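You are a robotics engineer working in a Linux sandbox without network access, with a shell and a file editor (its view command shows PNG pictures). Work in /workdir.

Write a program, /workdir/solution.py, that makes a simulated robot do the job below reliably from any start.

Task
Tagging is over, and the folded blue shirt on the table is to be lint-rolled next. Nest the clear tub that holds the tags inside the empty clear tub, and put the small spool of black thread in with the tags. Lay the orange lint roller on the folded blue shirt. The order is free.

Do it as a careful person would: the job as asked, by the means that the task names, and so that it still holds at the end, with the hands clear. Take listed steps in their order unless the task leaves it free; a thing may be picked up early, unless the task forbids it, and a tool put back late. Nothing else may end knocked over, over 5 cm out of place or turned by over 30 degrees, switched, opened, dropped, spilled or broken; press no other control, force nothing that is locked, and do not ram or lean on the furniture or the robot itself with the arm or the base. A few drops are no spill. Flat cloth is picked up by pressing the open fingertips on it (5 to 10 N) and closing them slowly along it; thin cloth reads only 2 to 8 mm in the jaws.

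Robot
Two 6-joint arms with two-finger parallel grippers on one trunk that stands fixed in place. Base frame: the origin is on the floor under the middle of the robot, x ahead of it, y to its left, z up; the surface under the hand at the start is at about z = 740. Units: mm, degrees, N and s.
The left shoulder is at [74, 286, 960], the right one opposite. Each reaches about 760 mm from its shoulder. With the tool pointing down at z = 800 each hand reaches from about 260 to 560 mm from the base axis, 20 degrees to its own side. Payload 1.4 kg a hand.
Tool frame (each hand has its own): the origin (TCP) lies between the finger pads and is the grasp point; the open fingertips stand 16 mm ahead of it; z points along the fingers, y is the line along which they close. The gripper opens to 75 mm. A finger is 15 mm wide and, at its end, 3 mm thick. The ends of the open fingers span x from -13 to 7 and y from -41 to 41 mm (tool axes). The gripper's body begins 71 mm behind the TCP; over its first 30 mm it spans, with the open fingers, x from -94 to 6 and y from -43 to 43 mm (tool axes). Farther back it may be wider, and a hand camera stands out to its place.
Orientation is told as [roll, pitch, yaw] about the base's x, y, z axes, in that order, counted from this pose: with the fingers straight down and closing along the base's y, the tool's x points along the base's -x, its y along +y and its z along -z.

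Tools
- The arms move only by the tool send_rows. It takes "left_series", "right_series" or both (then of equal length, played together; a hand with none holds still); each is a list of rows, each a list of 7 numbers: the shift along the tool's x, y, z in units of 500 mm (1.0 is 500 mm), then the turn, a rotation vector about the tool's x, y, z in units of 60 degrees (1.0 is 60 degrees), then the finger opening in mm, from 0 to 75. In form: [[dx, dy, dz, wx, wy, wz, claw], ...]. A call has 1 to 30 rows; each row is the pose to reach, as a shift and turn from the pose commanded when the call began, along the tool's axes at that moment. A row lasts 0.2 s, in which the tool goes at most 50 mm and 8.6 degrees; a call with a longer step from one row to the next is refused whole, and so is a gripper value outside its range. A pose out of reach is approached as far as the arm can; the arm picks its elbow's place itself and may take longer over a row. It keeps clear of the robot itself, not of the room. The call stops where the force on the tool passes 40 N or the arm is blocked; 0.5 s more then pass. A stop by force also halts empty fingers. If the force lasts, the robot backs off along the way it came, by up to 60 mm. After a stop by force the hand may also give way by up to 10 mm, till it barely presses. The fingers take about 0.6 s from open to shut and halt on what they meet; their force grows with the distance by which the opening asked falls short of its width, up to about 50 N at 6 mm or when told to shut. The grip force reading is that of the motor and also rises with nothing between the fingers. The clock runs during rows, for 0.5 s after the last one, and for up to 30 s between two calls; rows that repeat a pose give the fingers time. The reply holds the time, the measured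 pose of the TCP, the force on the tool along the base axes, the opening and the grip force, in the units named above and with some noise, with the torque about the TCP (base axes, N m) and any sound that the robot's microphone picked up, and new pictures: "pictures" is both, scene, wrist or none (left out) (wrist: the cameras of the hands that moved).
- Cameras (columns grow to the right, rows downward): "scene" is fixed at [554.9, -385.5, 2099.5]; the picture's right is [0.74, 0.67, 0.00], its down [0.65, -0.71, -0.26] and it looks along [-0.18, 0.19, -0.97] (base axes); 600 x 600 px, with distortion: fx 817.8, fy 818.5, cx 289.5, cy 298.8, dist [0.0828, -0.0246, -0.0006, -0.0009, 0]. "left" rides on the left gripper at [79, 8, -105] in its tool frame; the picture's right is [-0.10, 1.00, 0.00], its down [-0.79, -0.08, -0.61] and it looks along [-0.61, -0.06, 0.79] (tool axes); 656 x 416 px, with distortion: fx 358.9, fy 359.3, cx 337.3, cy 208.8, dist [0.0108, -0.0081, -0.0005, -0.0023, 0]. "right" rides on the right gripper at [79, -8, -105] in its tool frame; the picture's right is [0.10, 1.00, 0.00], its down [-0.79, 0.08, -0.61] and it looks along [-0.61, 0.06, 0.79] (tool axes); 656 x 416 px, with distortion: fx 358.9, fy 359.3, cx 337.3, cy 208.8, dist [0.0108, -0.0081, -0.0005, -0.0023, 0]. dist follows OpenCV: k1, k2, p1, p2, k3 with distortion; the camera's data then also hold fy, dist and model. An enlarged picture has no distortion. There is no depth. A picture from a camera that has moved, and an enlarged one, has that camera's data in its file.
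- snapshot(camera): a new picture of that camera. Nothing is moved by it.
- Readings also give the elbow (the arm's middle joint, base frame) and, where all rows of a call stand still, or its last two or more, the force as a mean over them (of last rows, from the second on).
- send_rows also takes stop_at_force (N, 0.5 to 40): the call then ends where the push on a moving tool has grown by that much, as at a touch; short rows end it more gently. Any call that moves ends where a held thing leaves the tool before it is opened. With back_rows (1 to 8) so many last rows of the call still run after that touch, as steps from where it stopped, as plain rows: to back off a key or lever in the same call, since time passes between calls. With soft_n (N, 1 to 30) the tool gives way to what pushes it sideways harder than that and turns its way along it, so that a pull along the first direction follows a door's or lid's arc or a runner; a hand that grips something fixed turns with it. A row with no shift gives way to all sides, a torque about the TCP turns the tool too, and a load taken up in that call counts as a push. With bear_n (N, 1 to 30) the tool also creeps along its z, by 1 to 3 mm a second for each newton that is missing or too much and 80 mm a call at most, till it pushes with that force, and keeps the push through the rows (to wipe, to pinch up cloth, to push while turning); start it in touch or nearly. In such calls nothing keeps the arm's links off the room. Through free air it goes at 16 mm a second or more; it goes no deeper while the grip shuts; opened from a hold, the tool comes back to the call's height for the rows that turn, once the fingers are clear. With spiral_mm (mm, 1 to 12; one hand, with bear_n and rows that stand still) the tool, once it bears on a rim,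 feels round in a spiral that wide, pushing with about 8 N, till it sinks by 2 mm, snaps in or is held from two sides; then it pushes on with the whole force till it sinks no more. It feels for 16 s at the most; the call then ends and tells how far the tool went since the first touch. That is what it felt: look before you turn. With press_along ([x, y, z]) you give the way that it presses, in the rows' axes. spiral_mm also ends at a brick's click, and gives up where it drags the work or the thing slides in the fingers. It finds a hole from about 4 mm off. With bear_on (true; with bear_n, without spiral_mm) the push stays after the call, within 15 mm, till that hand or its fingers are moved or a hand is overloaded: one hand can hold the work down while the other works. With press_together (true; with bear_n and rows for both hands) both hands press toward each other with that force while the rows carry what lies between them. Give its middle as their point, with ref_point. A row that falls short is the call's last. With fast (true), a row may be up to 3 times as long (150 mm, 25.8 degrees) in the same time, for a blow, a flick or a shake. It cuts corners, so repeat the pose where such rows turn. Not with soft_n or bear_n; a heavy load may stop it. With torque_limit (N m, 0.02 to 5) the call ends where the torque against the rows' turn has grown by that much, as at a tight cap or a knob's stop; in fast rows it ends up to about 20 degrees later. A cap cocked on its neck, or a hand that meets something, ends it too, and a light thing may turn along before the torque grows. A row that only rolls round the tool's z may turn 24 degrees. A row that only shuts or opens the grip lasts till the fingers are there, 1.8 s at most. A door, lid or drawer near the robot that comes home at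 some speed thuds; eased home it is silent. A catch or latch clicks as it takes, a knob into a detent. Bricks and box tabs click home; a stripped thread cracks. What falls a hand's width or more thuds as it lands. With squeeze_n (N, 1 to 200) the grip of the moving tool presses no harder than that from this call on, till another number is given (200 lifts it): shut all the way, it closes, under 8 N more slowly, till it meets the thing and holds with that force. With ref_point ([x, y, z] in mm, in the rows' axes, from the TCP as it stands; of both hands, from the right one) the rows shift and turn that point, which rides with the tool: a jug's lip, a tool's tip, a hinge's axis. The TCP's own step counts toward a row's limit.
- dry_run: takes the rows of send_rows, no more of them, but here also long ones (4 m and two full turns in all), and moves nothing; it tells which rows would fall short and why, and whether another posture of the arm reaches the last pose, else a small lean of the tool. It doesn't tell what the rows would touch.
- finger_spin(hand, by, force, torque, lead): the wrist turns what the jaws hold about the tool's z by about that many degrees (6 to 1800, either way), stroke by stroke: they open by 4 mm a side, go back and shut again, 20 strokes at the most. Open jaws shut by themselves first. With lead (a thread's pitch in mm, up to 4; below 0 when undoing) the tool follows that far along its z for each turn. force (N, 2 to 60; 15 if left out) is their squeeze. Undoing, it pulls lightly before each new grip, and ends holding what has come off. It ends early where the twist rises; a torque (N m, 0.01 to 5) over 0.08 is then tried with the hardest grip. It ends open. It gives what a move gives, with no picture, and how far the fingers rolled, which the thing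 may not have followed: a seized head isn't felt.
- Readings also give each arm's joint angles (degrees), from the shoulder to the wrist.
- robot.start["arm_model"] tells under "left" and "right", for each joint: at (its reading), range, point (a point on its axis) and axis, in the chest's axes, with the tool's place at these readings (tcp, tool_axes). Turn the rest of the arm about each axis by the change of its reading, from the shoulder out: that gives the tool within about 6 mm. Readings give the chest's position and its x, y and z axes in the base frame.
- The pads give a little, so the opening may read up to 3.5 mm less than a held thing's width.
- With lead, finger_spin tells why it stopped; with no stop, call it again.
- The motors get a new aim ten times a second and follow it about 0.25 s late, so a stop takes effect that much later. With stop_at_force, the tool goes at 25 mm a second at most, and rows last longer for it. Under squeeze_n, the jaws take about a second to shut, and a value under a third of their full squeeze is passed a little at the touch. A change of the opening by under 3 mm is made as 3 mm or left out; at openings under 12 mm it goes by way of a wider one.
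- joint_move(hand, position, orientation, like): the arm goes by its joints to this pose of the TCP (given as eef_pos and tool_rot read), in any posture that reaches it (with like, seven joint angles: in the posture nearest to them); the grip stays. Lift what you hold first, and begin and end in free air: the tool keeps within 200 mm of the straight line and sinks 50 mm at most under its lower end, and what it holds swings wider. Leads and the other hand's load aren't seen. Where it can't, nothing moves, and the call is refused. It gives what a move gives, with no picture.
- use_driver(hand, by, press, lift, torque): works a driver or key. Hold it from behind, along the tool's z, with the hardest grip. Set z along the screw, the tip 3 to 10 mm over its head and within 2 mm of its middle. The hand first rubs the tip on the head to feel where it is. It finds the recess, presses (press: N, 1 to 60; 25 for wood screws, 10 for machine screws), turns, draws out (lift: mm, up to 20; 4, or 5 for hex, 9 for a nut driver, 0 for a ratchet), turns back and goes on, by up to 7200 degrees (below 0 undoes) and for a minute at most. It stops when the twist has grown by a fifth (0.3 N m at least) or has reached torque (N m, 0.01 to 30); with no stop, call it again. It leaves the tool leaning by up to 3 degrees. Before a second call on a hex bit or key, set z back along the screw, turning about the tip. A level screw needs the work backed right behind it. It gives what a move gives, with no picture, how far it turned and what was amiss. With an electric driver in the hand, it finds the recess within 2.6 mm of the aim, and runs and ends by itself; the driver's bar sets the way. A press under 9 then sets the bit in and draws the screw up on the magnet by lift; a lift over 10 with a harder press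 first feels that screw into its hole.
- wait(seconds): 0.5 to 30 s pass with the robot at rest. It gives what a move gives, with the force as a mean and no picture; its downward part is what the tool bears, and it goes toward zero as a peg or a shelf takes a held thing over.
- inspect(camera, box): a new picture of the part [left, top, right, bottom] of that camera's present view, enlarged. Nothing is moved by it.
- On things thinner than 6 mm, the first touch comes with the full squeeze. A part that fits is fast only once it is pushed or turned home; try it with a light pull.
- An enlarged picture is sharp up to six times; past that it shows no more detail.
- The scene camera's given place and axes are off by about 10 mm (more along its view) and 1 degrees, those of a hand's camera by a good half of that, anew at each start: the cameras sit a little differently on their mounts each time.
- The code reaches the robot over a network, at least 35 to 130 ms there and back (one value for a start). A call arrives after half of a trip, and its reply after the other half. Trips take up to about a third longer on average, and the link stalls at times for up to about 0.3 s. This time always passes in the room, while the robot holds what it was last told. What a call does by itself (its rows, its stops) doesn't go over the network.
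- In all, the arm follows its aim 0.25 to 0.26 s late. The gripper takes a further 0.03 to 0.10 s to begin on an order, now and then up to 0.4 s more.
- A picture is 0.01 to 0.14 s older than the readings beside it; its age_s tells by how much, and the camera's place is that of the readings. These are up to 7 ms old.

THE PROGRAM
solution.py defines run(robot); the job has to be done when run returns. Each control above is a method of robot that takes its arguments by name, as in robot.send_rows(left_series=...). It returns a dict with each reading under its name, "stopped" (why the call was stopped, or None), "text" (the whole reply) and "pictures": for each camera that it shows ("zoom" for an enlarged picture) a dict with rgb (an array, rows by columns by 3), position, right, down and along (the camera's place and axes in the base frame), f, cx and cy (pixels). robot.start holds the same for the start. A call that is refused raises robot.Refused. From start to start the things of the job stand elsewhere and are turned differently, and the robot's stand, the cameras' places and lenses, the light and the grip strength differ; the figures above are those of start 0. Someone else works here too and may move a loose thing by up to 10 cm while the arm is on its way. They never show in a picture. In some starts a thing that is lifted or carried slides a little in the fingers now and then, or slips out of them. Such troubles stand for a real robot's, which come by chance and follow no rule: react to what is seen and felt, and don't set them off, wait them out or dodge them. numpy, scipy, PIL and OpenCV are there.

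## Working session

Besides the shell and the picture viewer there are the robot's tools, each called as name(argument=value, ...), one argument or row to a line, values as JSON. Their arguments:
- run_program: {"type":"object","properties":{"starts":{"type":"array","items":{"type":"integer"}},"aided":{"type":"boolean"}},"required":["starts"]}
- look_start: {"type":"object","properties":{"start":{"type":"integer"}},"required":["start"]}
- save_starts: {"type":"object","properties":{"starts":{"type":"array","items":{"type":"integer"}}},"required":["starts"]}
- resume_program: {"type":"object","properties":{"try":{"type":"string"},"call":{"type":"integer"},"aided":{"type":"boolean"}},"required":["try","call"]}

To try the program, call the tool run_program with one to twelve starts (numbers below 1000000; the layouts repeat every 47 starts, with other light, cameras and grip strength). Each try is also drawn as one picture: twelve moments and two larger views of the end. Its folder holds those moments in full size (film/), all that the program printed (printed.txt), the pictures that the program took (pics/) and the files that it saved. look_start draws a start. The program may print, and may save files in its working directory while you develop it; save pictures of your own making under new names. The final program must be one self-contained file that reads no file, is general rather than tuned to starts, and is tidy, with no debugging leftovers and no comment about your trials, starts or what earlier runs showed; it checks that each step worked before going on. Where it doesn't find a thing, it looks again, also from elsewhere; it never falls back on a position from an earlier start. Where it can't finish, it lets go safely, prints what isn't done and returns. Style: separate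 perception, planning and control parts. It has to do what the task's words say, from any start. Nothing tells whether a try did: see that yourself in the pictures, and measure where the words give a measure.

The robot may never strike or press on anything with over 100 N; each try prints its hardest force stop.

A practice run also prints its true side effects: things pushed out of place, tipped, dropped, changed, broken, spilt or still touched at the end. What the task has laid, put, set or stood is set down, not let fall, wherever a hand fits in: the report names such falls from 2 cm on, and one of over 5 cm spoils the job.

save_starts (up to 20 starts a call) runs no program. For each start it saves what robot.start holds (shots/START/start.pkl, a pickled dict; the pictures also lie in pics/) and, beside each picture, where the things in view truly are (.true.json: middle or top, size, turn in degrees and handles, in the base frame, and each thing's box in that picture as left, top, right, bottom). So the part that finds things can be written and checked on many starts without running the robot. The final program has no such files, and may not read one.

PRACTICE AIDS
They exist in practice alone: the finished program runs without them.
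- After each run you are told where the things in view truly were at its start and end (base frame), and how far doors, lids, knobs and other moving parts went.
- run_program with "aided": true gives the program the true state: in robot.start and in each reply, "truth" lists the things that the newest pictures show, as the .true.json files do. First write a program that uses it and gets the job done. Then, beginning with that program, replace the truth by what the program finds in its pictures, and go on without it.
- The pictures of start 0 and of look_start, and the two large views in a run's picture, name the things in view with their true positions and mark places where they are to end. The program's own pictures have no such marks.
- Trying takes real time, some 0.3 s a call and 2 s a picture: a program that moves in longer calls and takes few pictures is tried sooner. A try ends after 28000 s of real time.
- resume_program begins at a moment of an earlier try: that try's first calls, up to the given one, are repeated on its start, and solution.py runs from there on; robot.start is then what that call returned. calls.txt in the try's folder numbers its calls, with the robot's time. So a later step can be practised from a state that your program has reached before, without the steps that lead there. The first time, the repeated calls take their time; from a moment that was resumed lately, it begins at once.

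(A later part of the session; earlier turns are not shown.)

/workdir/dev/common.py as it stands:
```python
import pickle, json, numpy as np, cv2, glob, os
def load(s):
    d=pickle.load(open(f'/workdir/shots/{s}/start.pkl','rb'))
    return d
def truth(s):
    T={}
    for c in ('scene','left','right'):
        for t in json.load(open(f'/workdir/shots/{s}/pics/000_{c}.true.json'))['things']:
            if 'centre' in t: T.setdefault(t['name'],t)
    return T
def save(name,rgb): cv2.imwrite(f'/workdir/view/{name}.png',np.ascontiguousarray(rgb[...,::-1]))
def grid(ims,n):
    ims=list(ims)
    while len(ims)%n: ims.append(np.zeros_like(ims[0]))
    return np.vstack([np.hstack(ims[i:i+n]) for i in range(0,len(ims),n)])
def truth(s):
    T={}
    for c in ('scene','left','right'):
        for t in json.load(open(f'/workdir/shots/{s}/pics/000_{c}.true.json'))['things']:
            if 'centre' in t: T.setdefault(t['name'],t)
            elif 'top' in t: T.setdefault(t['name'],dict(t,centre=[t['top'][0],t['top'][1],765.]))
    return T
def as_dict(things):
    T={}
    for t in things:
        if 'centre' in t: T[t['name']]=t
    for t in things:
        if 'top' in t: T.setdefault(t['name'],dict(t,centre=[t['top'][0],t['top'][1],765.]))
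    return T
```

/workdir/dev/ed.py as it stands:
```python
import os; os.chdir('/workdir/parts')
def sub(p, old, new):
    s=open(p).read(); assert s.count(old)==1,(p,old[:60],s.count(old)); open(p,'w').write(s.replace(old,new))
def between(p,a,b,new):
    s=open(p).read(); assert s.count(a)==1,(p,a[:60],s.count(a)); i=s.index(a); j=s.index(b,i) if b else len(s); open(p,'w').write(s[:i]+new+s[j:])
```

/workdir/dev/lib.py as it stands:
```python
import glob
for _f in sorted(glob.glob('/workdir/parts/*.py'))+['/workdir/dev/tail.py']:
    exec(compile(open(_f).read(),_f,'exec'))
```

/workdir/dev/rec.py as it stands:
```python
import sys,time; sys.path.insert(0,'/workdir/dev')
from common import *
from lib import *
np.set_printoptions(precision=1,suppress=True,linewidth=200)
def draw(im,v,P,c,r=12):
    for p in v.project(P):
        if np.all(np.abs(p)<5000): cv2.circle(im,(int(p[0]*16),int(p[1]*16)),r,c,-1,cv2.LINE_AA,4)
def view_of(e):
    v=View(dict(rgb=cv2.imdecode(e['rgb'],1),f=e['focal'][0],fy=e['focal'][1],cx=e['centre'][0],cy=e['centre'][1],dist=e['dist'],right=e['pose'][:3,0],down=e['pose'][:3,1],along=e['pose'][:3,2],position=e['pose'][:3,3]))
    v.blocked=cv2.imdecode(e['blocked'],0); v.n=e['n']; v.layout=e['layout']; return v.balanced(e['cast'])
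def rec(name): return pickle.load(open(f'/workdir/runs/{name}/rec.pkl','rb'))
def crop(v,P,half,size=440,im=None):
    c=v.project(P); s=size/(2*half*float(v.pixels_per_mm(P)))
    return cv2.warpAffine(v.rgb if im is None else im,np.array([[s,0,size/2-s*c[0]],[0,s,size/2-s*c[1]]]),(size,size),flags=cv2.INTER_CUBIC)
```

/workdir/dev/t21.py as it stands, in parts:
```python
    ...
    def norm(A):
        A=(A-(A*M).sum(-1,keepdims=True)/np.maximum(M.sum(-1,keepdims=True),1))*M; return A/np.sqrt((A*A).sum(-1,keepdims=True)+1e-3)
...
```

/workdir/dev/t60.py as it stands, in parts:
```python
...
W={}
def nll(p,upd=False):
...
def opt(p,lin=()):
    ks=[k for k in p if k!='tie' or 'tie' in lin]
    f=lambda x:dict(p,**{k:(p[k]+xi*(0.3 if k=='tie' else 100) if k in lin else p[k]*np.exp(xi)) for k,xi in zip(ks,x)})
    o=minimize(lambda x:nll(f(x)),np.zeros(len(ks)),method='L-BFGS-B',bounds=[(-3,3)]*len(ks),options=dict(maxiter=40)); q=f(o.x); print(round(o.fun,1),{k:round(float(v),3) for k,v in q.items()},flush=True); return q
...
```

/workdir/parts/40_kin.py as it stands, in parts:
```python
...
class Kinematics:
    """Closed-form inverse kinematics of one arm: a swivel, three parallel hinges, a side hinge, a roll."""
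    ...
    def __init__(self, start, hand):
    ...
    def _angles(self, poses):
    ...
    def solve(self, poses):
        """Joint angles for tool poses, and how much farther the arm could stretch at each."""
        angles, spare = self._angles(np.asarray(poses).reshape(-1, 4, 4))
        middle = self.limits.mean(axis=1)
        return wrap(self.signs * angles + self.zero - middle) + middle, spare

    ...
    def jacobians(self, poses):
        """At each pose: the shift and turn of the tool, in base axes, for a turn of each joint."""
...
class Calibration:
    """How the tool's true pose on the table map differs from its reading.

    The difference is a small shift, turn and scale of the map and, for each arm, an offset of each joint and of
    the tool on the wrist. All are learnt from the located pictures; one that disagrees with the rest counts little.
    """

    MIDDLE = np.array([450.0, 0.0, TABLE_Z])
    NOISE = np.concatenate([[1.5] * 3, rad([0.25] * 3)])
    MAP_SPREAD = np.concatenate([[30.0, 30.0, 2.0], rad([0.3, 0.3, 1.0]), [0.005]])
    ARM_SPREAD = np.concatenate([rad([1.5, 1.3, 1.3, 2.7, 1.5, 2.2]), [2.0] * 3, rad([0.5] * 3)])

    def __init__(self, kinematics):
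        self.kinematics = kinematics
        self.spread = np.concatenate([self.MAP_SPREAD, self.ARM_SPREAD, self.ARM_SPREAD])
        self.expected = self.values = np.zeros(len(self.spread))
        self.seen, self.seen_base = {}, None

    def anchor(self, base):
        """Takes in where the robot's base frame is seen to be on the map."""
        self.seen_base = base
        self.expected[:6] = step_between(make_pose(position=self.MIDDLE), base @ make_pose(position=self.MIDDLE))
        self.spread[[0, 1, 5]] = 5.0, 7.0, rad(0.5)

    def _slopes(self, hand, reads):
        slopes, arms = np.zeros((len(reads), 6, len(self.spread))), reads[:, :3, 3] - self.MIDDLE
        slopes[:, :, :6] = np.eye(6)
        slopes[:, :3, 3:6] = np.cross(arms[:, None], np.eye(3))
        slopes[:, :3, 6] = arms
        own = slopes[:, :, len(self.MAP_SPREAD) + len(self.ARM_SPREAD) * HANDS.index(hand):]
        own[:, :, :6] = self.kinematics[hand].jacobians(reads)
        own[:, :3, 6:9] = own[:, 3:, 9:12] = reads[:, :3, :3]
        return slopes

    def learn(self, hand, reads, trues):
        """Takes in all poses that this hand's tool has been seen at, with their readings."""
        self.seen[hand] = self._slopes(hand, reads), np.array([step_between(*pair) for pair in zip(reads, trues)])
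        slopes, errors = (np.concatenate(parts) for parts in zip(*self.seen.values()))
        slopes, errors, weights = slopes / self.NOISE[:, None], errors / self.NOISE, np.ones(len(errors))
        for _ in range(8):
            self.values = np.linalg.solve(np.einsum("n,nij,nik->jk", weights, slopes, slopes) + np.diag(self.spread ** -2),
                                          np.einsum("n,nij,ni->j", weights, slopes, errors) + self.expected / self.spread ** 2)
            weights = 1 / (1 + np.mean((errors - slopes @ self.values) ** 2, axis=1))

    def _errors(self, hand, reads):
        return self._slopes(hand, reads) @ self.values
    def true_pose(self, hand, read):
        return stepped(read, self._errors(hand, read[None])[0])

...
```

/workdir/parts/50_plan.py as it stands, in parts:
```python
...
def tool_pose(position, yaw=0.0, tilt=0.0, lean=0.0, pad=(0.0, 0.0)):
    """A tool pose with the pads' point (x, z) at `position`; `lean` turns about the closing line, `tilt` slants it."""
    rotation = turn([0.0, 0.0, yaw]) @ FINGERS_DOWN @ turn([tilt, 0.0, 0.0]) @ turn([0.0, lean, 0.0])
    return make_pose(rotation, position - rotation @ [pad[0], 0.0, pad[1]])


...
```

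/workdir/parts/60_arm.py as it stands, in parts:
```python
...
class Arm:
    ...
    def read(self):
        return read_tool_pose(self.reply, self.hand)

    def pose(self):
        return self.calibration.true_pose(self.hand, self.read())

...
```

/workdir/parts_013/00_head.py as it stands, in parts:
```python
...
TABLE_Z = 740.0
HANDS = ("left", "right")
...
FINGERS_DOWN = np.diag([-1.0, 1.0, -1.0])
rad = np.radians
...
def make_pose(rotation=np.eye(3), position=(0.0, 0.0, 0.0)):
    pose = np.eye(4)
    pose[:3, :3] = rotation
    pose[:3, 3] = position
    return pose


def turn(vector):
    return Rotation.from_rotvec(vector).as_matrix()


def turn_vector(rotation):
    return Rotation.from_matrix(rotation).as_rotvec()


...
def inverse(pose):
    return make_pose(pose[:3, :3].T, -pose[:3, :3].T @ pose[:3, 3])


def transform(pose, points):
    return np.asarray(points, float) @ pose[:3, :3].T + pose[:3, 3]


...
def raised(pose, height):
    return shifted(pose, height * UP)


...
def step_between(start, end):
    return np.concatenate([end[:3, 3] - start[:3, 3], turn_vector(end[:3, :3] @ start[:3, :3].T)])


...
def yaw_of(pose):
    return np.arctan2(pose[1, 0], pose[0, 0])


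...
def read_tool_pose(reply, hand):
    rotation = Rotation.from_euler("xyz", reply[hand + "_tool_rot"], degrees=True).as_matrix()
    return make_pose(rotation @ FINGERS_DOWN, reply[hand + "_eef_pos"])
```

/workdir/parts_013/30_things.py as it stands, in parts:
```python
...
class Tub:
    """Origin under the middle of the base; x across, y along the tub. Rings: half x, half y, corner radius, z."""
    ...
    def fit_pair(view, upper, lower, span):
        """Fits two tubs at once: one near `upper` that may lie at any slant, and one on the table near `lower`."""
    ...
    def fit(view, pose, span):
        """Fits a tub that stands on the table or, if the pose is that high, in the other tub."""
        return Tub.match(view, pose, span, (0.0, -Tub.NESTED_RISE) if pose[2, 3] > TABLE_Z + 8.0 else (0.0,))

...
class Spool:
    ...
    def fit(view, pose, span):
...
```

```bash
cd /workdir/dev && cat > t62.py <<'E'
import t60
from t60 import *
d1,s1=t60.design,t60.spreads
src=open('t61.py').read().split('t60.design=')[0]; exec(src)
old=dict(P,sx=.01,sy=.01,sz=.01,np=1.5,nz=1.5,nr=.25,ny=.25)
tie={'j0': 0.5, 'j1': 1.2, 'j2': 0.5, 'j3': 3, 'j4': 1.4, 'j5': 2.4, 'tp': 1.6, 'tr': 0.45, 'sx': 2, 'sy': 2, 'sz': 2, 'mx': 2, 'my': 2.5, 'mz': 1.5, 'mt': 0.6, 'myaw': 0.15, 'ms': 0.003, 'np': 1., 'nz': 1., 'nr': 0.2, 'ny': 0.2, 'tie': 1, 'x': 530, 'y': 300, 'z': 810}
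sag={'j0': 0.5, 'j1': 0.8, 'j2': 0.5, 'j3': 3, 'j4': 1.4, 'j5': 2.4, 'tp': 1.,'tz':3, 'tr': 0.4, 'sx': 1.5, 'sy': 1.5, 'sz': 1.5, 'mx': 2, 'my': 2.5, 'mz': 1.5, 'mt': 0.55, 'myaw': 0.15, 'ms': 0.003, 'np': 1., 'nz': 1., 'nr': 0.17, 'ny': 0.17, 'x': 430, 'y': 300, 'z': 770, 'at': 0.01, 'ay': 0.01, 'g1': 0.5, 'g2': 0.3, 'g3': 1.1}
for _ in range(3): nll(tie,True)
for nm,p,de,sf in (('old',old,d1,s1),('tie',tie,d1,s1),('sag',sag,design2,spreads2)):
    sp,no=sf(p); out=[]
    for name,d in D:
        S,E=de(d,p); n=np.concatenate([d[h]['n'] for h in HANDS if h in d]); hs=np.concatenate([[k]*len(d[h]['n']) for k,h in enumerate(HANDS) if h in d]); w=W[name]
        for i in range(len(n)):
            m=(n<n[i]); own=(m&(hs==hs[i])).sum()
            if not w[i]: continue
            ww=np.ones(m.sum()); A=S[m]*sp/no[:,None]; y=E[m]/no
            for _ in range(8):
                v=np.linalg.solve(np.einsum('n,nij,nik->jk',ww,A,A)+np.eye(len(sp)),np.einsum('n,nij,ni->j',ww,A,y)); ww=1/(1+np.mean((y-A@v)**2,axis=1)/(1 if nm=='old' else 3))
            out.append((own,np.linalg.norm((E[i]-S[i]@(v*sp))[:3]),name,n[i]))
    for lo,hi in ((0,0),(1,1),(2,4),(5,99)):
        e=np.array([o[1] for o in out if lo<=o[0]<=hi]); print(nm,lo,hi,len(e),np.percentile(e,[50,90,100]).round(1))
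    print(sorted([(round(o[1],1),o[2],int(o[3])) for o in out if o[0]>0])[-4:])
E
python3 t62.py
```

```text
kept 345.0 352
old 0 0 51 [ 6.9 10.3 24. ]
old 1 1 42 [ 4.6 10.3 27.1]
old 2 4 112 [ 2.6  7.4 17.8]
old 5 99 140 [ 2.2  5.6 19.1]
[(np.float64(17.3), '014_start21', 49), (np.float64(17.8), '013_start6', 128), (np.float64(19.1), '012_start6', 237), (np.float64(27.1), '013_start18', 47)]
tie 0 0 51 [ 6.9 10.3 24. ]
tie 1 1 42 [ 2.6  4.9 11.9]
tie 2 4 112 [1.7 4.1 9.3]
tie 5 99 140 [1.8 3.3 8.4]
[(np.float64(8.4), '013_start11', 147), (np.float64(8.4), '013_start13', 53), (np.float64(9.3), '013_start6', 47), (np.float64(11.9), '012_start9', 47)]
sag 0 0 51 [ 6.9 10.3 24. ]
sag 1 1 42 [ 2.2  5.  10.3]
sag 2 4 112 [1.6 3.2 9.2]
sag 5 99 140 [1.5 2.9 9.1]
[(np.float64(7.9), '013_start11', 147), (np.float64(9.1), '011_start10', 112), (np.float64(9.2), '013_start6', 47), (np.float64(10.3), '012_start9', 47)]
```

```bash
cd /workdir/dev && cat > t63.py <<'E'
import t60
from t60 import *
def design3(d,p):
    rows=[];E=[]
    for k,h in enumerate(HANDS):
        if h not in d: continue
        x=d[h]; R=x['R']; S=np.zeros((len(R),6,7+2*15)); arms=R[:,:3,3]-M
        S[:,:,:6]=np.eye(6); S[:,:3,3:6]=np.cross(arms[:,None],np.eye(3)); S[:,:3,6]=arms
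        own=S[:,:,7+15*k:]; own[:,:,:6]=x['J']; own[:,:3,6:9]=own[:,3:,9:12]=R[:,:3,:3]
        s=1 if h=='left' else -1; q=tool_pose(np.array([p['x'],s*300,p['z']])); J0=x['K'].jacobians(q[None])[0]; own[:,:3,:6]-=J0[:3]
        own[:,:,12:15]=x['J'][:,:,1:4]*(x['J'][:,2:3,1:4]-J0[2,1:4])/100
        rows.append(S);E.append(x['E'])
    return np.concatenate(rows),np.concatenate(E)
def spreads3(p):
    a=np.concatenate([rad([p['j%d'%i] for i in range(6)]),[p['tp'],p['tp'],p['tz']],rad([p['tr']]*3),rad([p['g1'],p['g2'],p['g3']])])
    return np.concatenate([[p['mx'],p['my'],p['mz']],rad([p['mt'],p['mt'],p['myaw']]),[p['ms']],a,a]),np.concatenate([[p['np']]*2,[p['nz']],rad([p['nr'],p['nr'],p['ny']])])
t60.design=design3; t60.spreads=spreads3
Q={'j0': 0.351, 'j1': .7, 'j2': 0.396, 'j3': 2.918, 'j4': 1.32, 'j5': 2.297, 'tp': 1.,'tz':3, 'tr': 0.424, 'mx': 0.5, 'my': 1.191, 'mz': 1.039, 'mt': 0.642, 'myaw': 0.05, 'ms': 0.002, 'np': 0.87, 'nz': 0.78, 'nr': 0.174, 'ny': 0.156, 'x': 450, 'z': 790,'g1':.2,'g2':.1,'g3':.5}
for _ in range(3): t,r=nll(Q,True)
q=opt(Q,('x','z'))
E
export OMP_NUM_THREADS=1 OPENBLAS_NUM_THREADS=1; time python3 t63.py
```

```text
kept 345.0 352
-4197.2 {'j0': 0.332, 'j1': 0.658, 'j2': 0.36, 'j3': 2.968, 'j4': 1.256, 'j5': 2.327, 'tp': 0.858, 'tz': 3.353, 'tr': 0.354, 'mx': 0.524, 'my': 1.521, 'mz': 1.59, 'mt': 0.618, 'myaw': 0.098, 'ms': 0.003, 'np': 0.801, 'nz': 0.675, 'nr': 0.128, 'ny': 0.163, 'x': 439.362, 'z': 759.692, 'g1': 0.144, 'g2': 0.035, 'g3': 0.368}
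real	0m19.458s
user	0m19.402s
sys	0m0.038s
```

```bash
cd /workdir/dev && cat > e3.py <<'E'
from ed import *
K='40_kin.py'
between(K,'''    The difference is a small shift''','''    def __init__(self, kinematics)''','''    The difference is a small shift, turn and scale of the map and, for each arm, an offset of each joint, an offset of
    the tool on the wrist, and the sag of the hinges. The arm's errors turn the tool everywhere, but leave its place
    as read at one pose in the middle of its work. All are learnt from the located pictures; one that disagrees with
    the rest counts little.
    """

    MIDDLE, ARM_MIDDLE = np.array([450.0, 0.0, TABLE_Z]), np.array([380.0, 0.0, TABLE_Z + 20.0])
    NOISE = np.concatenate([[1.0] * 3, rad([0.18] * 3)])
    MAP_SPREAD = np.concatenate([[30.0, 30.0, 1.6], rad([0.6, 0.6, 1.0]), [0.003]])
    ARM_SPREAD = np.concatenate([rad([0.5, 0.8, 0.5, 3.0, 1.4, 2.4]), [1.2, 1.2, 3.3], rad([0.4] * 3),
                                 rad([0.15, 0.05, 0.4]) / 100])

''')
sub(K,'''        self.seen, self.seen_base = {}, None
''','''        self.seen, self.seen_base = {}, None
        self.at_middle = {hand: arm.jacobians(tool_pose(np.append(arm.base, 0.0) + self.ARM_MIDDLE)[None])[0]
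                          for hand, arm in kinematics.items()}
''')
sub(K,'5.0, 7.0, rad(0.5)','2.0, 3.0, rad(0.2)')
sub(K,'''        own[:, :, :6] = self.kinematics[hand].jacobians(reads)
        own[:, :3, 6:9] = own[:, 3:, 9:12] = reads[:, :3, :3]
''','''        own[:, :, :6] = jacobians = self.kinematics[hand].jacobians(reads)
        own[:, :3, :6] -= self.at_middle[hand][:3]
        own[:, :3, 6:9] = own[:, 3:, 9:12] = reads[:, :3, :3]
        own[:, :, 12:15] = jacobians[:, :, 1:4] * own[:, 2:3, 1:4]
''')
sub(K,'''** 2, axis=1))

    def _errors''','''** 2, axis=1) / 3)

    def _errors''')
E
python3 e3.py && cat > t64.py <<'E'
# sequential prediction error of the present Calibration on obs.pkl
from rec import *
O=pickle.load(open('obs.pkl','rb')); np.set_printoptions(precision=1,formatter={'float':lambda x:'%5.1f'%x}); R=[]
for name in sorted({o['name'] for o in O}):
    S=[o for o in O if o['name']==name and o['cam'] is not None]; st=rec(name)[0]
    C=Calibration({h:Kinematics(st,h) for h in HANDS}); C.anchor(S[0]['base']); got={h:[] for h in HANDS}
    for o in S:
        t=o['cam']@o['mount']; e=step_between(C.true_pose(o['h'],o['read']),t); R.append((len(got[o['h']]),o['gap']<11,o['agree'],np.linalg.norm(e[:3]),name,o['n']))
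        if name+':'+o['h'] in sys.argv: print(o['n'],round(o['gap']),round(o['agree'],2),e*[1,1,1,57.3,57.3,57.3])
        if o['gap']>11: got[o['h']].append((o['read'],t)); C.learn(o['h'],*map(np.array,zip(*got[o['h']])))
for t,S in (('first',[r for r in R if r[0]==1]),('free',[r for r in R if r[0]>1 and not r[1]]),('held',[r for r in R if r[1] and r[2]>0.75])):
    print(t,len(S),np.percentile([r[3] for r in S],[50,90,100]).round(1),[(r[4],r[5],round(float(r[3]),1)) for r in sorted(S,key=lambda r:-r[3])[:4]])
E
python3 t64.py 014_start6:left 014_start11:right; cat t25.py
```

```text
11 75 0.85 [  0.5   2.8   3.9   1.2   2.9   4.8]
14 75 0.83 [ -0.6  -2.8   2.1   0.6   0.5   0.2]
18 75 0.74 [  0.0  -0.4   0.5   0.2   0.3  -0.2]
27 24 0.58 [  0.3   0.0  -0.6   0.3   0.1   0.1]
32 24 0.93 [  2.6   0.8  -0.8  -0.2  -0.2  -0.3]
52 75 0.87 [  0.1   0.4  -2.0   0.0  -0.7  -0.1]
72 5 0.61 [  0.2  -0.7  -1.3   0.0   0.3   0.4]
75 5 0.86 [  2.5  -1.2  -0.2  -0.1   0.0  -0.3]
82 5 0.73 [  1.1   0.1   0.5  -0.1  -0.2  -0.1]
85 5 0.84 [ -0.1   0.1  -1.1  -0.2   0.0  -0.0]
93 5 0.87 [  2.4  -1.2  -0.8  -0.0  -0.0  -0.3]
100 5 0.81 [  2.7  -1.1   0.7  -0.1  -0.3  -0.4]
103 5 0.84 [  1.3  -1.0  -1.4  -0.1   0.0  -0.2]
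108 5 0.43 [ -0.5   2.6  -2.1  -0.6   0.1  -0.2]
111 5 0.89 [  2.1  -1.5  -0.2  -0.1   0.0  -0.3]
116 5 0.85 [  2.4  -0.7  -0.7   0.0  -0.1  -0.3]
132 75 0.93 [ -0.9   4.3  -1.5  -0.1   0.2   0.3]
136 75 0.92 [  0.5   1.7   0.2  -0.1  -0.0   0.3]
145 26 0.86 [  0.4  -1.2  -1.9  -0.1   0.0   0.2]
11 75 0.9 [  7.9  22.7   0.4   5.1   3.7   2.2]
49 75 0.91 [ -1.4   2.1   0.5  -0.2   0.2  -0.0]
52 75 0.85 [ -0.3   0.2  -1.7   0.4   0.2   0.0]
56 75 0.82 [  1.2   0.7  -0.2   0.2   0.1   0.1]
71 5 0.83 [  1.5   1.0   1.1  -0.3  -0.4   0.1]
77 5 0.64 [  2.4   0.9  -2.1   0.0   1.8   0.0]
80 5 0.81 [ -0.4   1.5  -0.8  -0.0  -0.0   0.1]
89 5 0.82 [ -0.2   2.0  -0.9  -0.1  -0.0   0.1]
95 5 0.61 [  4.5   1.4  -2.5  -0.5   2.3   0.2]
98 5 0.8 [ -0.9   1.3  -0.8  -0.0  -0.1  -0.0]
107 5 0.81 [  5.9  -2.0   6.1  -1.2  -1.5   0.1]
112 5 0.83 [ -0.1   2.3   1.4   0.0  -0.3   0.0]
128 75 0.91 [  0.0   0.8   1.3  -0.1  -0.2   0.0]
132 75 0.88 [  0.4   2.4   0.1  -0.1  -0.1   0.1]
135 75 0.87 [  0.2   2.0  -0.3  -0.0   0.0   0.1]
138 75 0.9 [ -1.0  -0.3  -1.1   0.0   0.0  -0.1]
145 4 0.88 [  0.1   1.3  -0.7  -0.0  -0.0   0.1]
150 4 0.64 [-10.6   3.0  -1.5  -0.4  -1.2   0.1]
153 4 0.89 [  0.0   1.5  -0.8  -0.1  -0.1   0.1]
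157 4 0.88 [ -0.4   0.4   0.5   0.2  -0.0  -0.1]
first 10 [  1.4   3.7   4.8] [('014_start21', 49, 4.8), ('014_start11', 14, 3.6), ('014_start6', 49, 2.6), ('014_start20', 14, 1.5)]
free 57 [  1.5   2.9   7.8] [('014_start18', 52, 7.8), ('014_start18', 30, 5.1), ('014_start11', 132, 4.7), ('014_start20', 31, 3.1)]
held 23 [  1.8   2.8   8.7] [('014_start6', 107, 8.7), ('014_start11', 100, 3.0), ('014_start11', 93, 2.8), ('014_start11', 75, 2.8)]
from rec import *
import sys
ims=[]
for a in sys.argv[1:]:
    name,ns=a.split(':'); ns=[int(x) for x in ns.split(',')]
    st,calls,LOG=rec(name)
    for e in LOG:
        if e['n'] in ns and e['kind']=='look': ims.append(cv2.putText(cv2.resize(view_of(e).rgb,(656,416)),'%s %d'%(name,e['n']),(5,15),0,.5,(255,255,0)))
save('a',grid(ims,2))
```

```bash
cd /workdir/dev; python3 t25.py 014_start11:59,72,75,82,111,116
```

```text
(no output)
```

View /workdir/view/a.png

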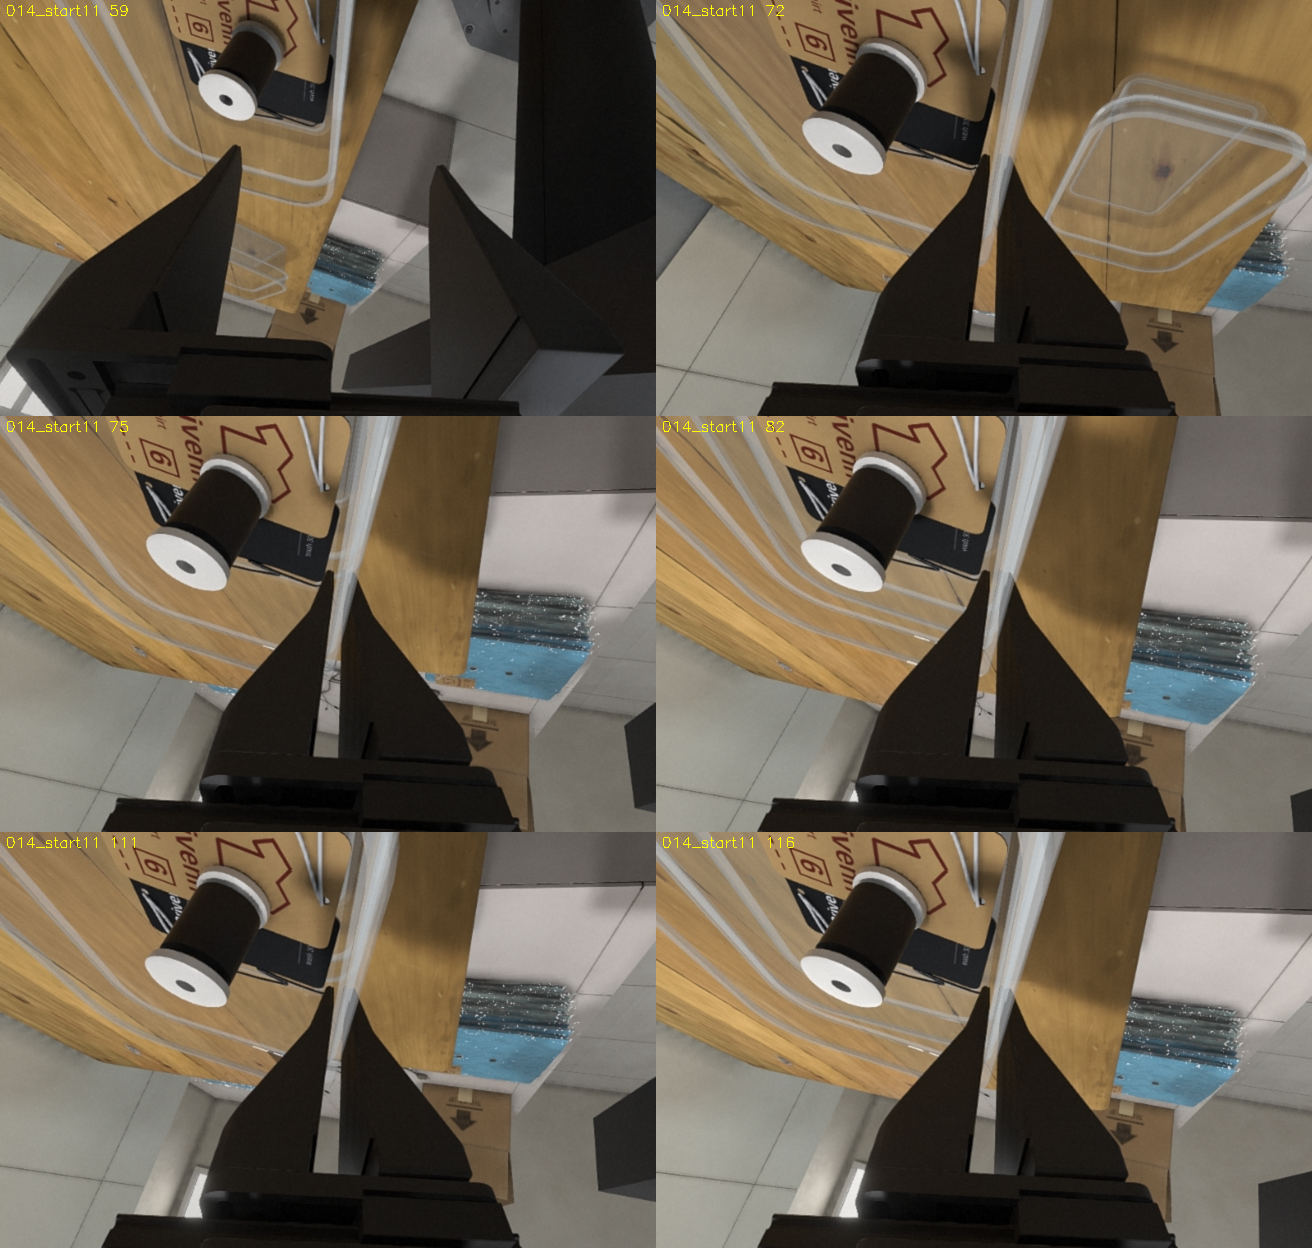

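```bash
cd /workdir/dev && cat t37.py; python3 t37.py 014_start11 right 72 82; grep -E '^@(7[0-9]|9[3-8]|11[0-9]) ' ../runs/014_start11/log.txt | grep -E 'move|down|seated'; sed -n 70,84p ../runs/014_start11/calls.txt | cut -c1-150
```

```text
from rec import *
st,calls,LOG=rec(sys.argv[1]); h=sys.argv[2]
for i in range(int(sys.argv[3])-1,int(sys.argv[4])):
    n,k,r=calls[i]
    print(i+1,n,{a[:6]:(len(b) if 'series' in a else b) for a,b in k.items() if a not in('like','position','orientation','box')}, r.get('stopped'), *[r.get(h+x) for x in ('_eef_pos','_tool_rot','_ft_force','_finger_gap','_joint angles')] if h+'_eef_pos' in r else [])
    if 'reach' in r.get('text','') and n!='dry_run': print('    ',[l for l in r['text'].split('\n') if 'reach' in l])
72 snapshot {'camera': 'right'} None
73 send_rows {'right_': 12} None [327.7, 201.5, 872.7] [-12.9, -28.1, 71.6] [2.2, 4.0, 1.0] 5.3 [65.2, 55.5, 0.0, 50.2, 45.0, 99.8, -5.7]
74 wait {'second': 0.5} None [327.7, 201.3, 872.3] [-12.9, -28.1, 71.6] [-0.2, -0.9, 0.6] 5.3 [65.2, 55.6, 0.0, 50.2, 45.0, 99.8, -5.7]
75 snapshot {'camera': 'right'} None
76 send_rows {'right_': 2} None [328.0, 198.9, 857.4] [-13.6, -27.6, 72.4] [2.0, 4.4, -0.6] 5.3 [65.2, 55.6, 0.0, 53.5, 42.0, 100.2, -6.4]
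77 send_rows {'right_': 2} None [329.1, 200.5, 858.1] [-13.8, -28.0, 72.7] [2.5, 5.2, -0.5] 5.3 [65.2, 55.6, 0.0, 53.5, 41.5, 100.2, -6.7]
78 send_rows {'right_': 2} None [328.7, 200.7, 858.3] [-13.5, -28.2, 72.2] [2.3, 4.6, -0.8] 5.3 [65.2, 55.5, 0.0, 53.6, 41.5, 100.2, -6.2]
79 send_rows {'right_': 6} None [329.9, 201.7, 825.3] [-14.7, -28.9, 73.0] [-0.1, 1.3, 4.7] 5.3 [65.4, 56.6, 0.0, 59.6, 33.4, 100.9, -6.7]
80 send_rows {'right_': 2} None [331.4, 202.1, 821.8] [-14.5, -28.7, 72.7] [-2.9, -7.2, 3.6] 5.3 [65.2, 57.4, 0.0, 58.7, 33.8, 100.8, -6.7]
81 wait {'second': 0.5} None [331.5, 202.2, 821.9] [-14.5, -28.7, 72.7] [-4.2, -5.8, 3.7] 5.3 [65.2, 57.4, 0.0, 58.7, 33.8, 100.8, -6.7]
82 snapshot {'camera': 'right'} None
@76   move [-1.2 -2.4 -3.4] 0.85
@77   move [-0.0 -0.8 -2.8] 0.43
@78   move [-0.4 -0.6 -2.6] 0.45
@79 down [0.9 0.2 6.2] 5.3 (-0.10 1.30 4.7)
@94   move [-1.3 -2.2 -0.5] 0.36
@95   move [1.0 -1.3 -4.5] 0.43
@96   move [-2.5 -1.7 -3.8] 0.88
@97 down [3.0 -2.9 4.6] 5.3 (-0.40 0.40 3.0)
@98 down [1.3 -0.8 2.1] 5.3 (-0.90 -1.60 5.0)
@112   move [-0.5 -2.7 -2.4] 0.74
@113   move [0.4 -0.2 -0.3] 0.26
@114 down [-0.9 3.2 0.2] 5.3 (1.20 -0.80 2.00)
@116 seated [-1.0 3.3 -0.1] 0.63
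70 93.3 s send_rows
71 94.4 s wait
72 94.4 s snapshot
73 97.5 s send_rows
74 98.6 s wait
75 98.7 s snapshot
76 99.7 s send_rows
77 100.7 s send_rows
78 101.6 s send_rows
79 103.4 s send_rows
80 104.3 s send_rows
81 105.4 s wait
82 105.5 s snapshot
83 107.1 s send_rows
84 108.2 s wait
```

```bash
cd /workdir/dev && cat > t65.py <<'E'
# commanded joint path of recorded calls
from rec import *
st,calls,LOG=rec(sys.argv[1]); h=sys.argv[2]; K=Kinematics(st,h); cmd=read_tool_pose(st,h); np.set_printoptions(precision=2,formatter={'float':lambda x:'%7.2f'%x})
for i,(n,k,r) in enumerate(calls):
    show=int(sys.argv[3])<=i+1<=int(sys.argv[4])
    if n=='joint_move' and k['hand']==h: cmd=make_pose(Rotation.from_euler('xyz',k['orientation'],degrees=True).as_matrix()@FINGERS_DOWN,k['position'])
    if n=='send_rows' and h+'_series' in k:
        P=[cmd@make_pose(turn(np.array(w[3:6])*rad(60)),np.array(w[:3])*500) for w in k[h+'_series']]; cmd=P[-1]
        if show:
            for p in P: print(i+1,'cmd ',p[:3,3],np.degrees(K._angles(p[None])[0][0]))
            p=read_tool_pose(r,h); print(i+1,'READ',p[:3,3],np.degrees(K._angles(p[None])[0][0]),'lag',np.degrees(K._angles(cmd[None])[0][0]-K._angles(p[None])[0][0]))
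E
python3 t65.py 014_start11 right 76 80;  python3 t65.py 014_start11 right 112 114
```

```text
76 cmd  [ 329.46  201.94  865.71] [  65.40  -35.42   40.26   54.75  -10.71   -6.87]
76 cmd  [ 329.46  201.94  865.71] [  65.40  -35.42   40.26   54.75  -10.71   -6.87]
76 READ [ 328.00  198.90  857.40] [  65.23  -34.42   39.75   55.74  -10.20   -6.45] lag [   0.17   -1.00    0.51   -0.99   -0.51   -0.42]
77 cmd  [ 330.21  203.40  869.01] [  65.42  -35.76   40.35   54.38  -10.77   -6.99]
77 cmd  [ 330.21  203.40  869.01] [  65.42  -35.76   40.35   54.38  -10.77   -6.99]
77 READ [ 329.10  200.50  858.10] [  65.22  -34.40   39.70   55.30  -10.20   -6.71] lag [   0.20   -1.36    0.64   -0.92   -0.56   -0.28]
78 cmd  [ 329.58  203.70  871.55] [  65.46  -36.09   40.45   54.40  -10.84   -6.27]
78 cmd  [ 329.58  203.70  871.55] [  65.46  -36.09   40.45   54.40  -10.84   -6.27]
78 READ [ 328.70  200.70  858.30] [  65.21  -34.52   39.88   55.15  -10.12   -6.26] lag [   0.25   -1.57    0.56   -0.76   -0.71   -0.02]
79 cmd  [ 328.16  200.22  842.04] [  65.47  -33.56   41.78   52.70  -10.86   -6.61]
79 cmd  [ 328.16  200.27  833.79] [  65.49  -33.20   43.02   51.04  -10.89   -6.67]
79 cmd  [ 328.16  200.32  825.54] [  65.50  -32.77   44.15   49.42  -10.92   -6.72]
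79 cmd  [ 328.16  200.37  817.30] [  65.52  -32.29   45.17   47.86  -10.95   -6.78]
79 cmd  [ 328.17  200.42  809.05] [  65.53  -31.75   46.09   46.34  -10.98   -6.84]
79 cmd  [ 328.17  200.42  809.05] [  65.53  -31.75   46.09   46.34  -10.98   -6.84]
79 READ [ 329.90  201.70  825.30] [  65.41  -33.47   45.92   47.15  -10.94   -6.76] lag [   0.12    1.72    0.18   -0.81   -0.04   -0.07]
80 cmd  [ 329.85  202.29  804.58] [  65.13  -30.76   45.08   46.37  -10.00   -6.24]
80 cmd  [ 329.85  202.29  804.58] [  65.13  -30.76   45.08   46.37  -10.00   -6.24]
80 READ [ 331.40  202.10  821.80] [  65.25  -32.67   45.11   47.40  -10.84   -6.65] lag [  -0.12    1.91   -0.03   -1.03    0.84    0.41]
112 cmd  [ 325.63  183.90  865.15] [  64.43  -46.01   61.43   38.54   -8.41   -8.46]
112 cmd  [ 325.63  183.90  865.15] [  64.43  -46.01   61.43   38.54   -8.41   -8.46]
112 READ [ 325.20  180.50  858.00] [  64.10  -45.23   61.10   39.48   -7.79   -8.02] lag [   0.34   -0.77    0.33   -0.94   -0.63   -0.44]
113 cmd  [ 327.41  189.22  871.77] [  64.54  -46.10   60.60   38.20   -8.50   -8.62]
113 cmd  [ 327.41  189.22  871.77] [  64.54  -46.10   60.60   38.20   -8.50   -8.62]
113 READ [ 326.10  183.00  860.20] [  64.20  -45.24   60.87   39.10   -7.92   -8.39] lag [   0.34   -0.86   -0.27   -0.90   -0.57   -0.23]
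114 cmd  [ 322.04  184.87  844.25] [  64.55  -43.96   62.23   36.74   -7.64   -8.04]
114 cmd  [ 321.89  184.88  835.56] [  64.56  -43.30   63.13   35.16   -7.63   -7.99]
114 cmd  [ 321.73  184.88  826.87] [  64.56  -42.59   63.95   33.60   -7.63   -7.93]
114 cmd  [ 321.58  184.89  818.18] [  64.57  -41.83   64.70   32.08   -7.62   -7.88]
114 cmd  [ 321.42  184.90  809.49] [  64.58  -41.03   65.37   30.59   -7.61   -7.83]
114 cmd  [ 321.42  184.90  809.49] [  64.58  -41.03   65.37   30.59   -7.61   -7.83]
114 READ [ 324.70  186.90  819.00] [  64.37  -41.59   64.31   31.64   -7.58   -8.02] lag [   0.21    0.56    1.05   -1.05   -0.03    0.19]
```

```bash
cd /workdir/dev && cat > t66.py <<'E'
from rec import *
name=sys.argv[1]; st,calls,LOG=rec(name); O={o['n']:o for o in pickle.load(open('obs.pkl','rb')) if o['name']==name}
lay=[e for e in LOG if e['kind']=='layout'][1]['layout']; low=lay['empty tub']; ims=[]
print('lower',low[:3,3],np.degrees(yaw_of(low)))
for n in map(int,sys.argv[2:]):
    e=[e for e in LOG if e['n']==n and e['kind']=='look'][0]; v=view_of(e); o=O[n]
    if o['cam'] is not None and o['agree']>0.7: v.pose=o['cam']
    tool=v.pose@o['mount']; z=tool[2,3]-(789.6-740)
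    best=None
    for span in (9.,16.):
        up,lo=Tub.fit_pair(v,raised(low,z-740),low,span)
        if best is None or up.share+lo.share>best[0].share+best[1].share: best=up,lo
    up,lo=best
    for t,f in (('up',up),('lo',lo)):
        r=inverse(low)@f.pose; print(n,t,r[:3,3],np.degrees(turn_vector(r[:3,:3])),round(f.share,2),round(f.in_view,2))
    im=v.rgb.copy(); draw(im,v,transform(up.pose,Tub.EDGES.points),(255,0,0)); draw(im,v,transform(lo.pose,Tub.EDGES.points),(0,0,255)); ims.append(im)
save('a',grid(ims,2))
E
python3 t66.py 014_start11 82 85 100 116
```

```text
lower [375.  148.5 740. ] 160.5
82 up [-0.4 11.2 12.1] [ 2.  -0.   0.8] 0.81 0.44
82 lo [1.6 7.4 0. ] [0.  0.  0.6] 0.47 0.15
85 up [ 0.8 11.7 64.4] [ 3.  -0.4  1.1] 0.83 0.33
85 lo [ 1.3 -1.1  0. ] [0.  0.  0.2] 0.63 0.17
100 up [-6.9 12.9 27.5] [ 0.6  4.6 -0.3] 0.8 0.35
100 lo [0.6 7.8 0. ] [0.  0.  1.9] 0.75 0.35
116 up [3.  9.6 6.7] [ 2.  -3.1  1.7] 0.82 0.4
116 lo [-2.8  1.   0. ] [ 0.  0. -3.] 0.8 0.46
```

View /workdir/view/a.png

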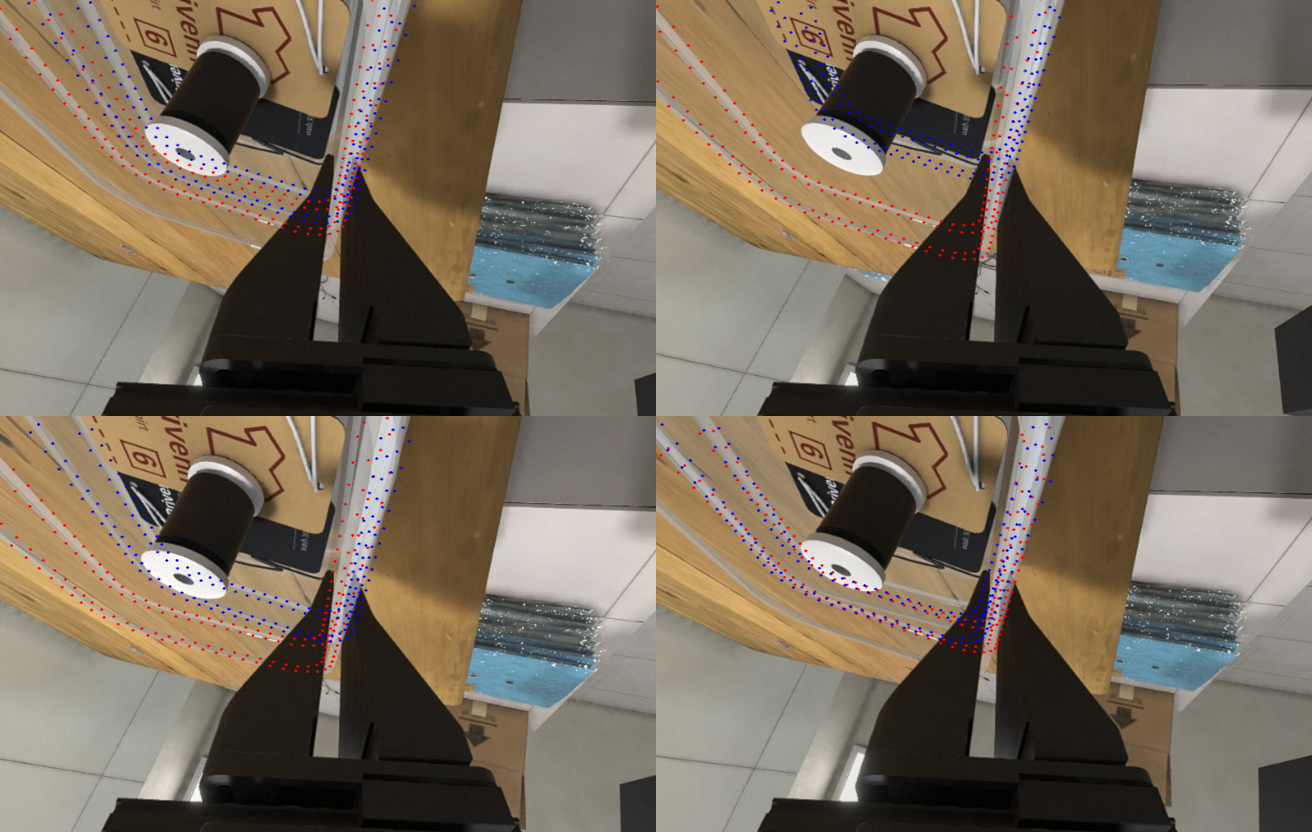

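```bash
cd /workdir/dev && cat > t67.py <<'E'
from rec import *
name='014_start11'; st,calls,LOG=rec(name); OO=[o for o in pickle.load(open('obs.pkl','rb')) if o['name']==name]; O={o['n']:o for o in OO}
C=Calibration({h:Kinematics(st,h) for h in HANDS}); C.anchor(OO[0]['base']); S=[o for o in OO if o['h']=='right' and o['cam'] is not None and o['gap']>11]
C.learn('right',np.array([o['read'] for o in S]),np.array([o['cam']@o['mount'] for o in S]))
lay=[e for e in LOG if e['kind']=='layout'][1]['layout']; tub=lay['tag tub']; ims=[]
def V(n):
    v=view_of([e for e in LOG if e['n']==n and e['kind']=='look'][0]); o=O[n]; old=v.pose; v.pose=C.true_pose('right',o['read'])@inverse(o['mount']); print(n,'old-new',step_between(v.pose@o['mount'],old@o['mount'])*[1,1,1,57,57,57]); return v
for n in (55,59):
    v=V(n); f=Tub.fit(v,tub,12.); print((inverse(tub)@f.pose)[:3,3],f.share)
    im=v.rgb.copy(); draw(im,v,transform(tub,Tub.EDGES.points),(255,0,0)); ims.append(im)
r=read_tool_pose(calls[63][2],'right'); print([ (i+1,c[0],c[2].get('right_finger_gap')) for i,c in enumerate(calls)][58:67])
g=inverse(tub)@C.true_pose('right',read_tool_pose(calls[63][2],'right')); print('grasp',g[:3,3])
for n in (67,72):
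    v=V(n); p=v.pose@O[n]['mount']@inverse(g); im=v.rgb.copy(); draw(im,v,transform(p,Tub.EDGES.points),(255,0,0)); 
    if n==72: draw(im,v,transform(lay['empty tub'],Tub.EDGES.points),(0,0,255))
    ims.append(im)
save('a',grid(ims,2))
E
python3 t67.py
```

```text
55 old-new [-1.9 -0.7  0.7 -0.1  0.  -0.2]
[1.3 9.4 0. ] 0.9152473672823567
59 old-new [-1.6 -0.2  0.3 -0.1  0.1 -0.2]
[ 0.5 11.   0. ] 0.8493224982212904
[(59, 'snapshot', None), (60, 'send_rows', 28.9), (61, 'send_rows', 28.9), (62, 'send_rows', 28.9), (63, 'send_rows', 28.9), (64, 'send_rows', 5.3), (65, 'send_rows', 5.3), (66, 'wait', 5.3), (67, 'snapshot', None)]
grasp [-58.9  10.4  50.2]
67 old-new [-1.2  0.2 -0.2 -0.1  0.  -0.2]
72 old-new [-0.8 -1.5  0.4  0.  -0.1 -0.2]
```

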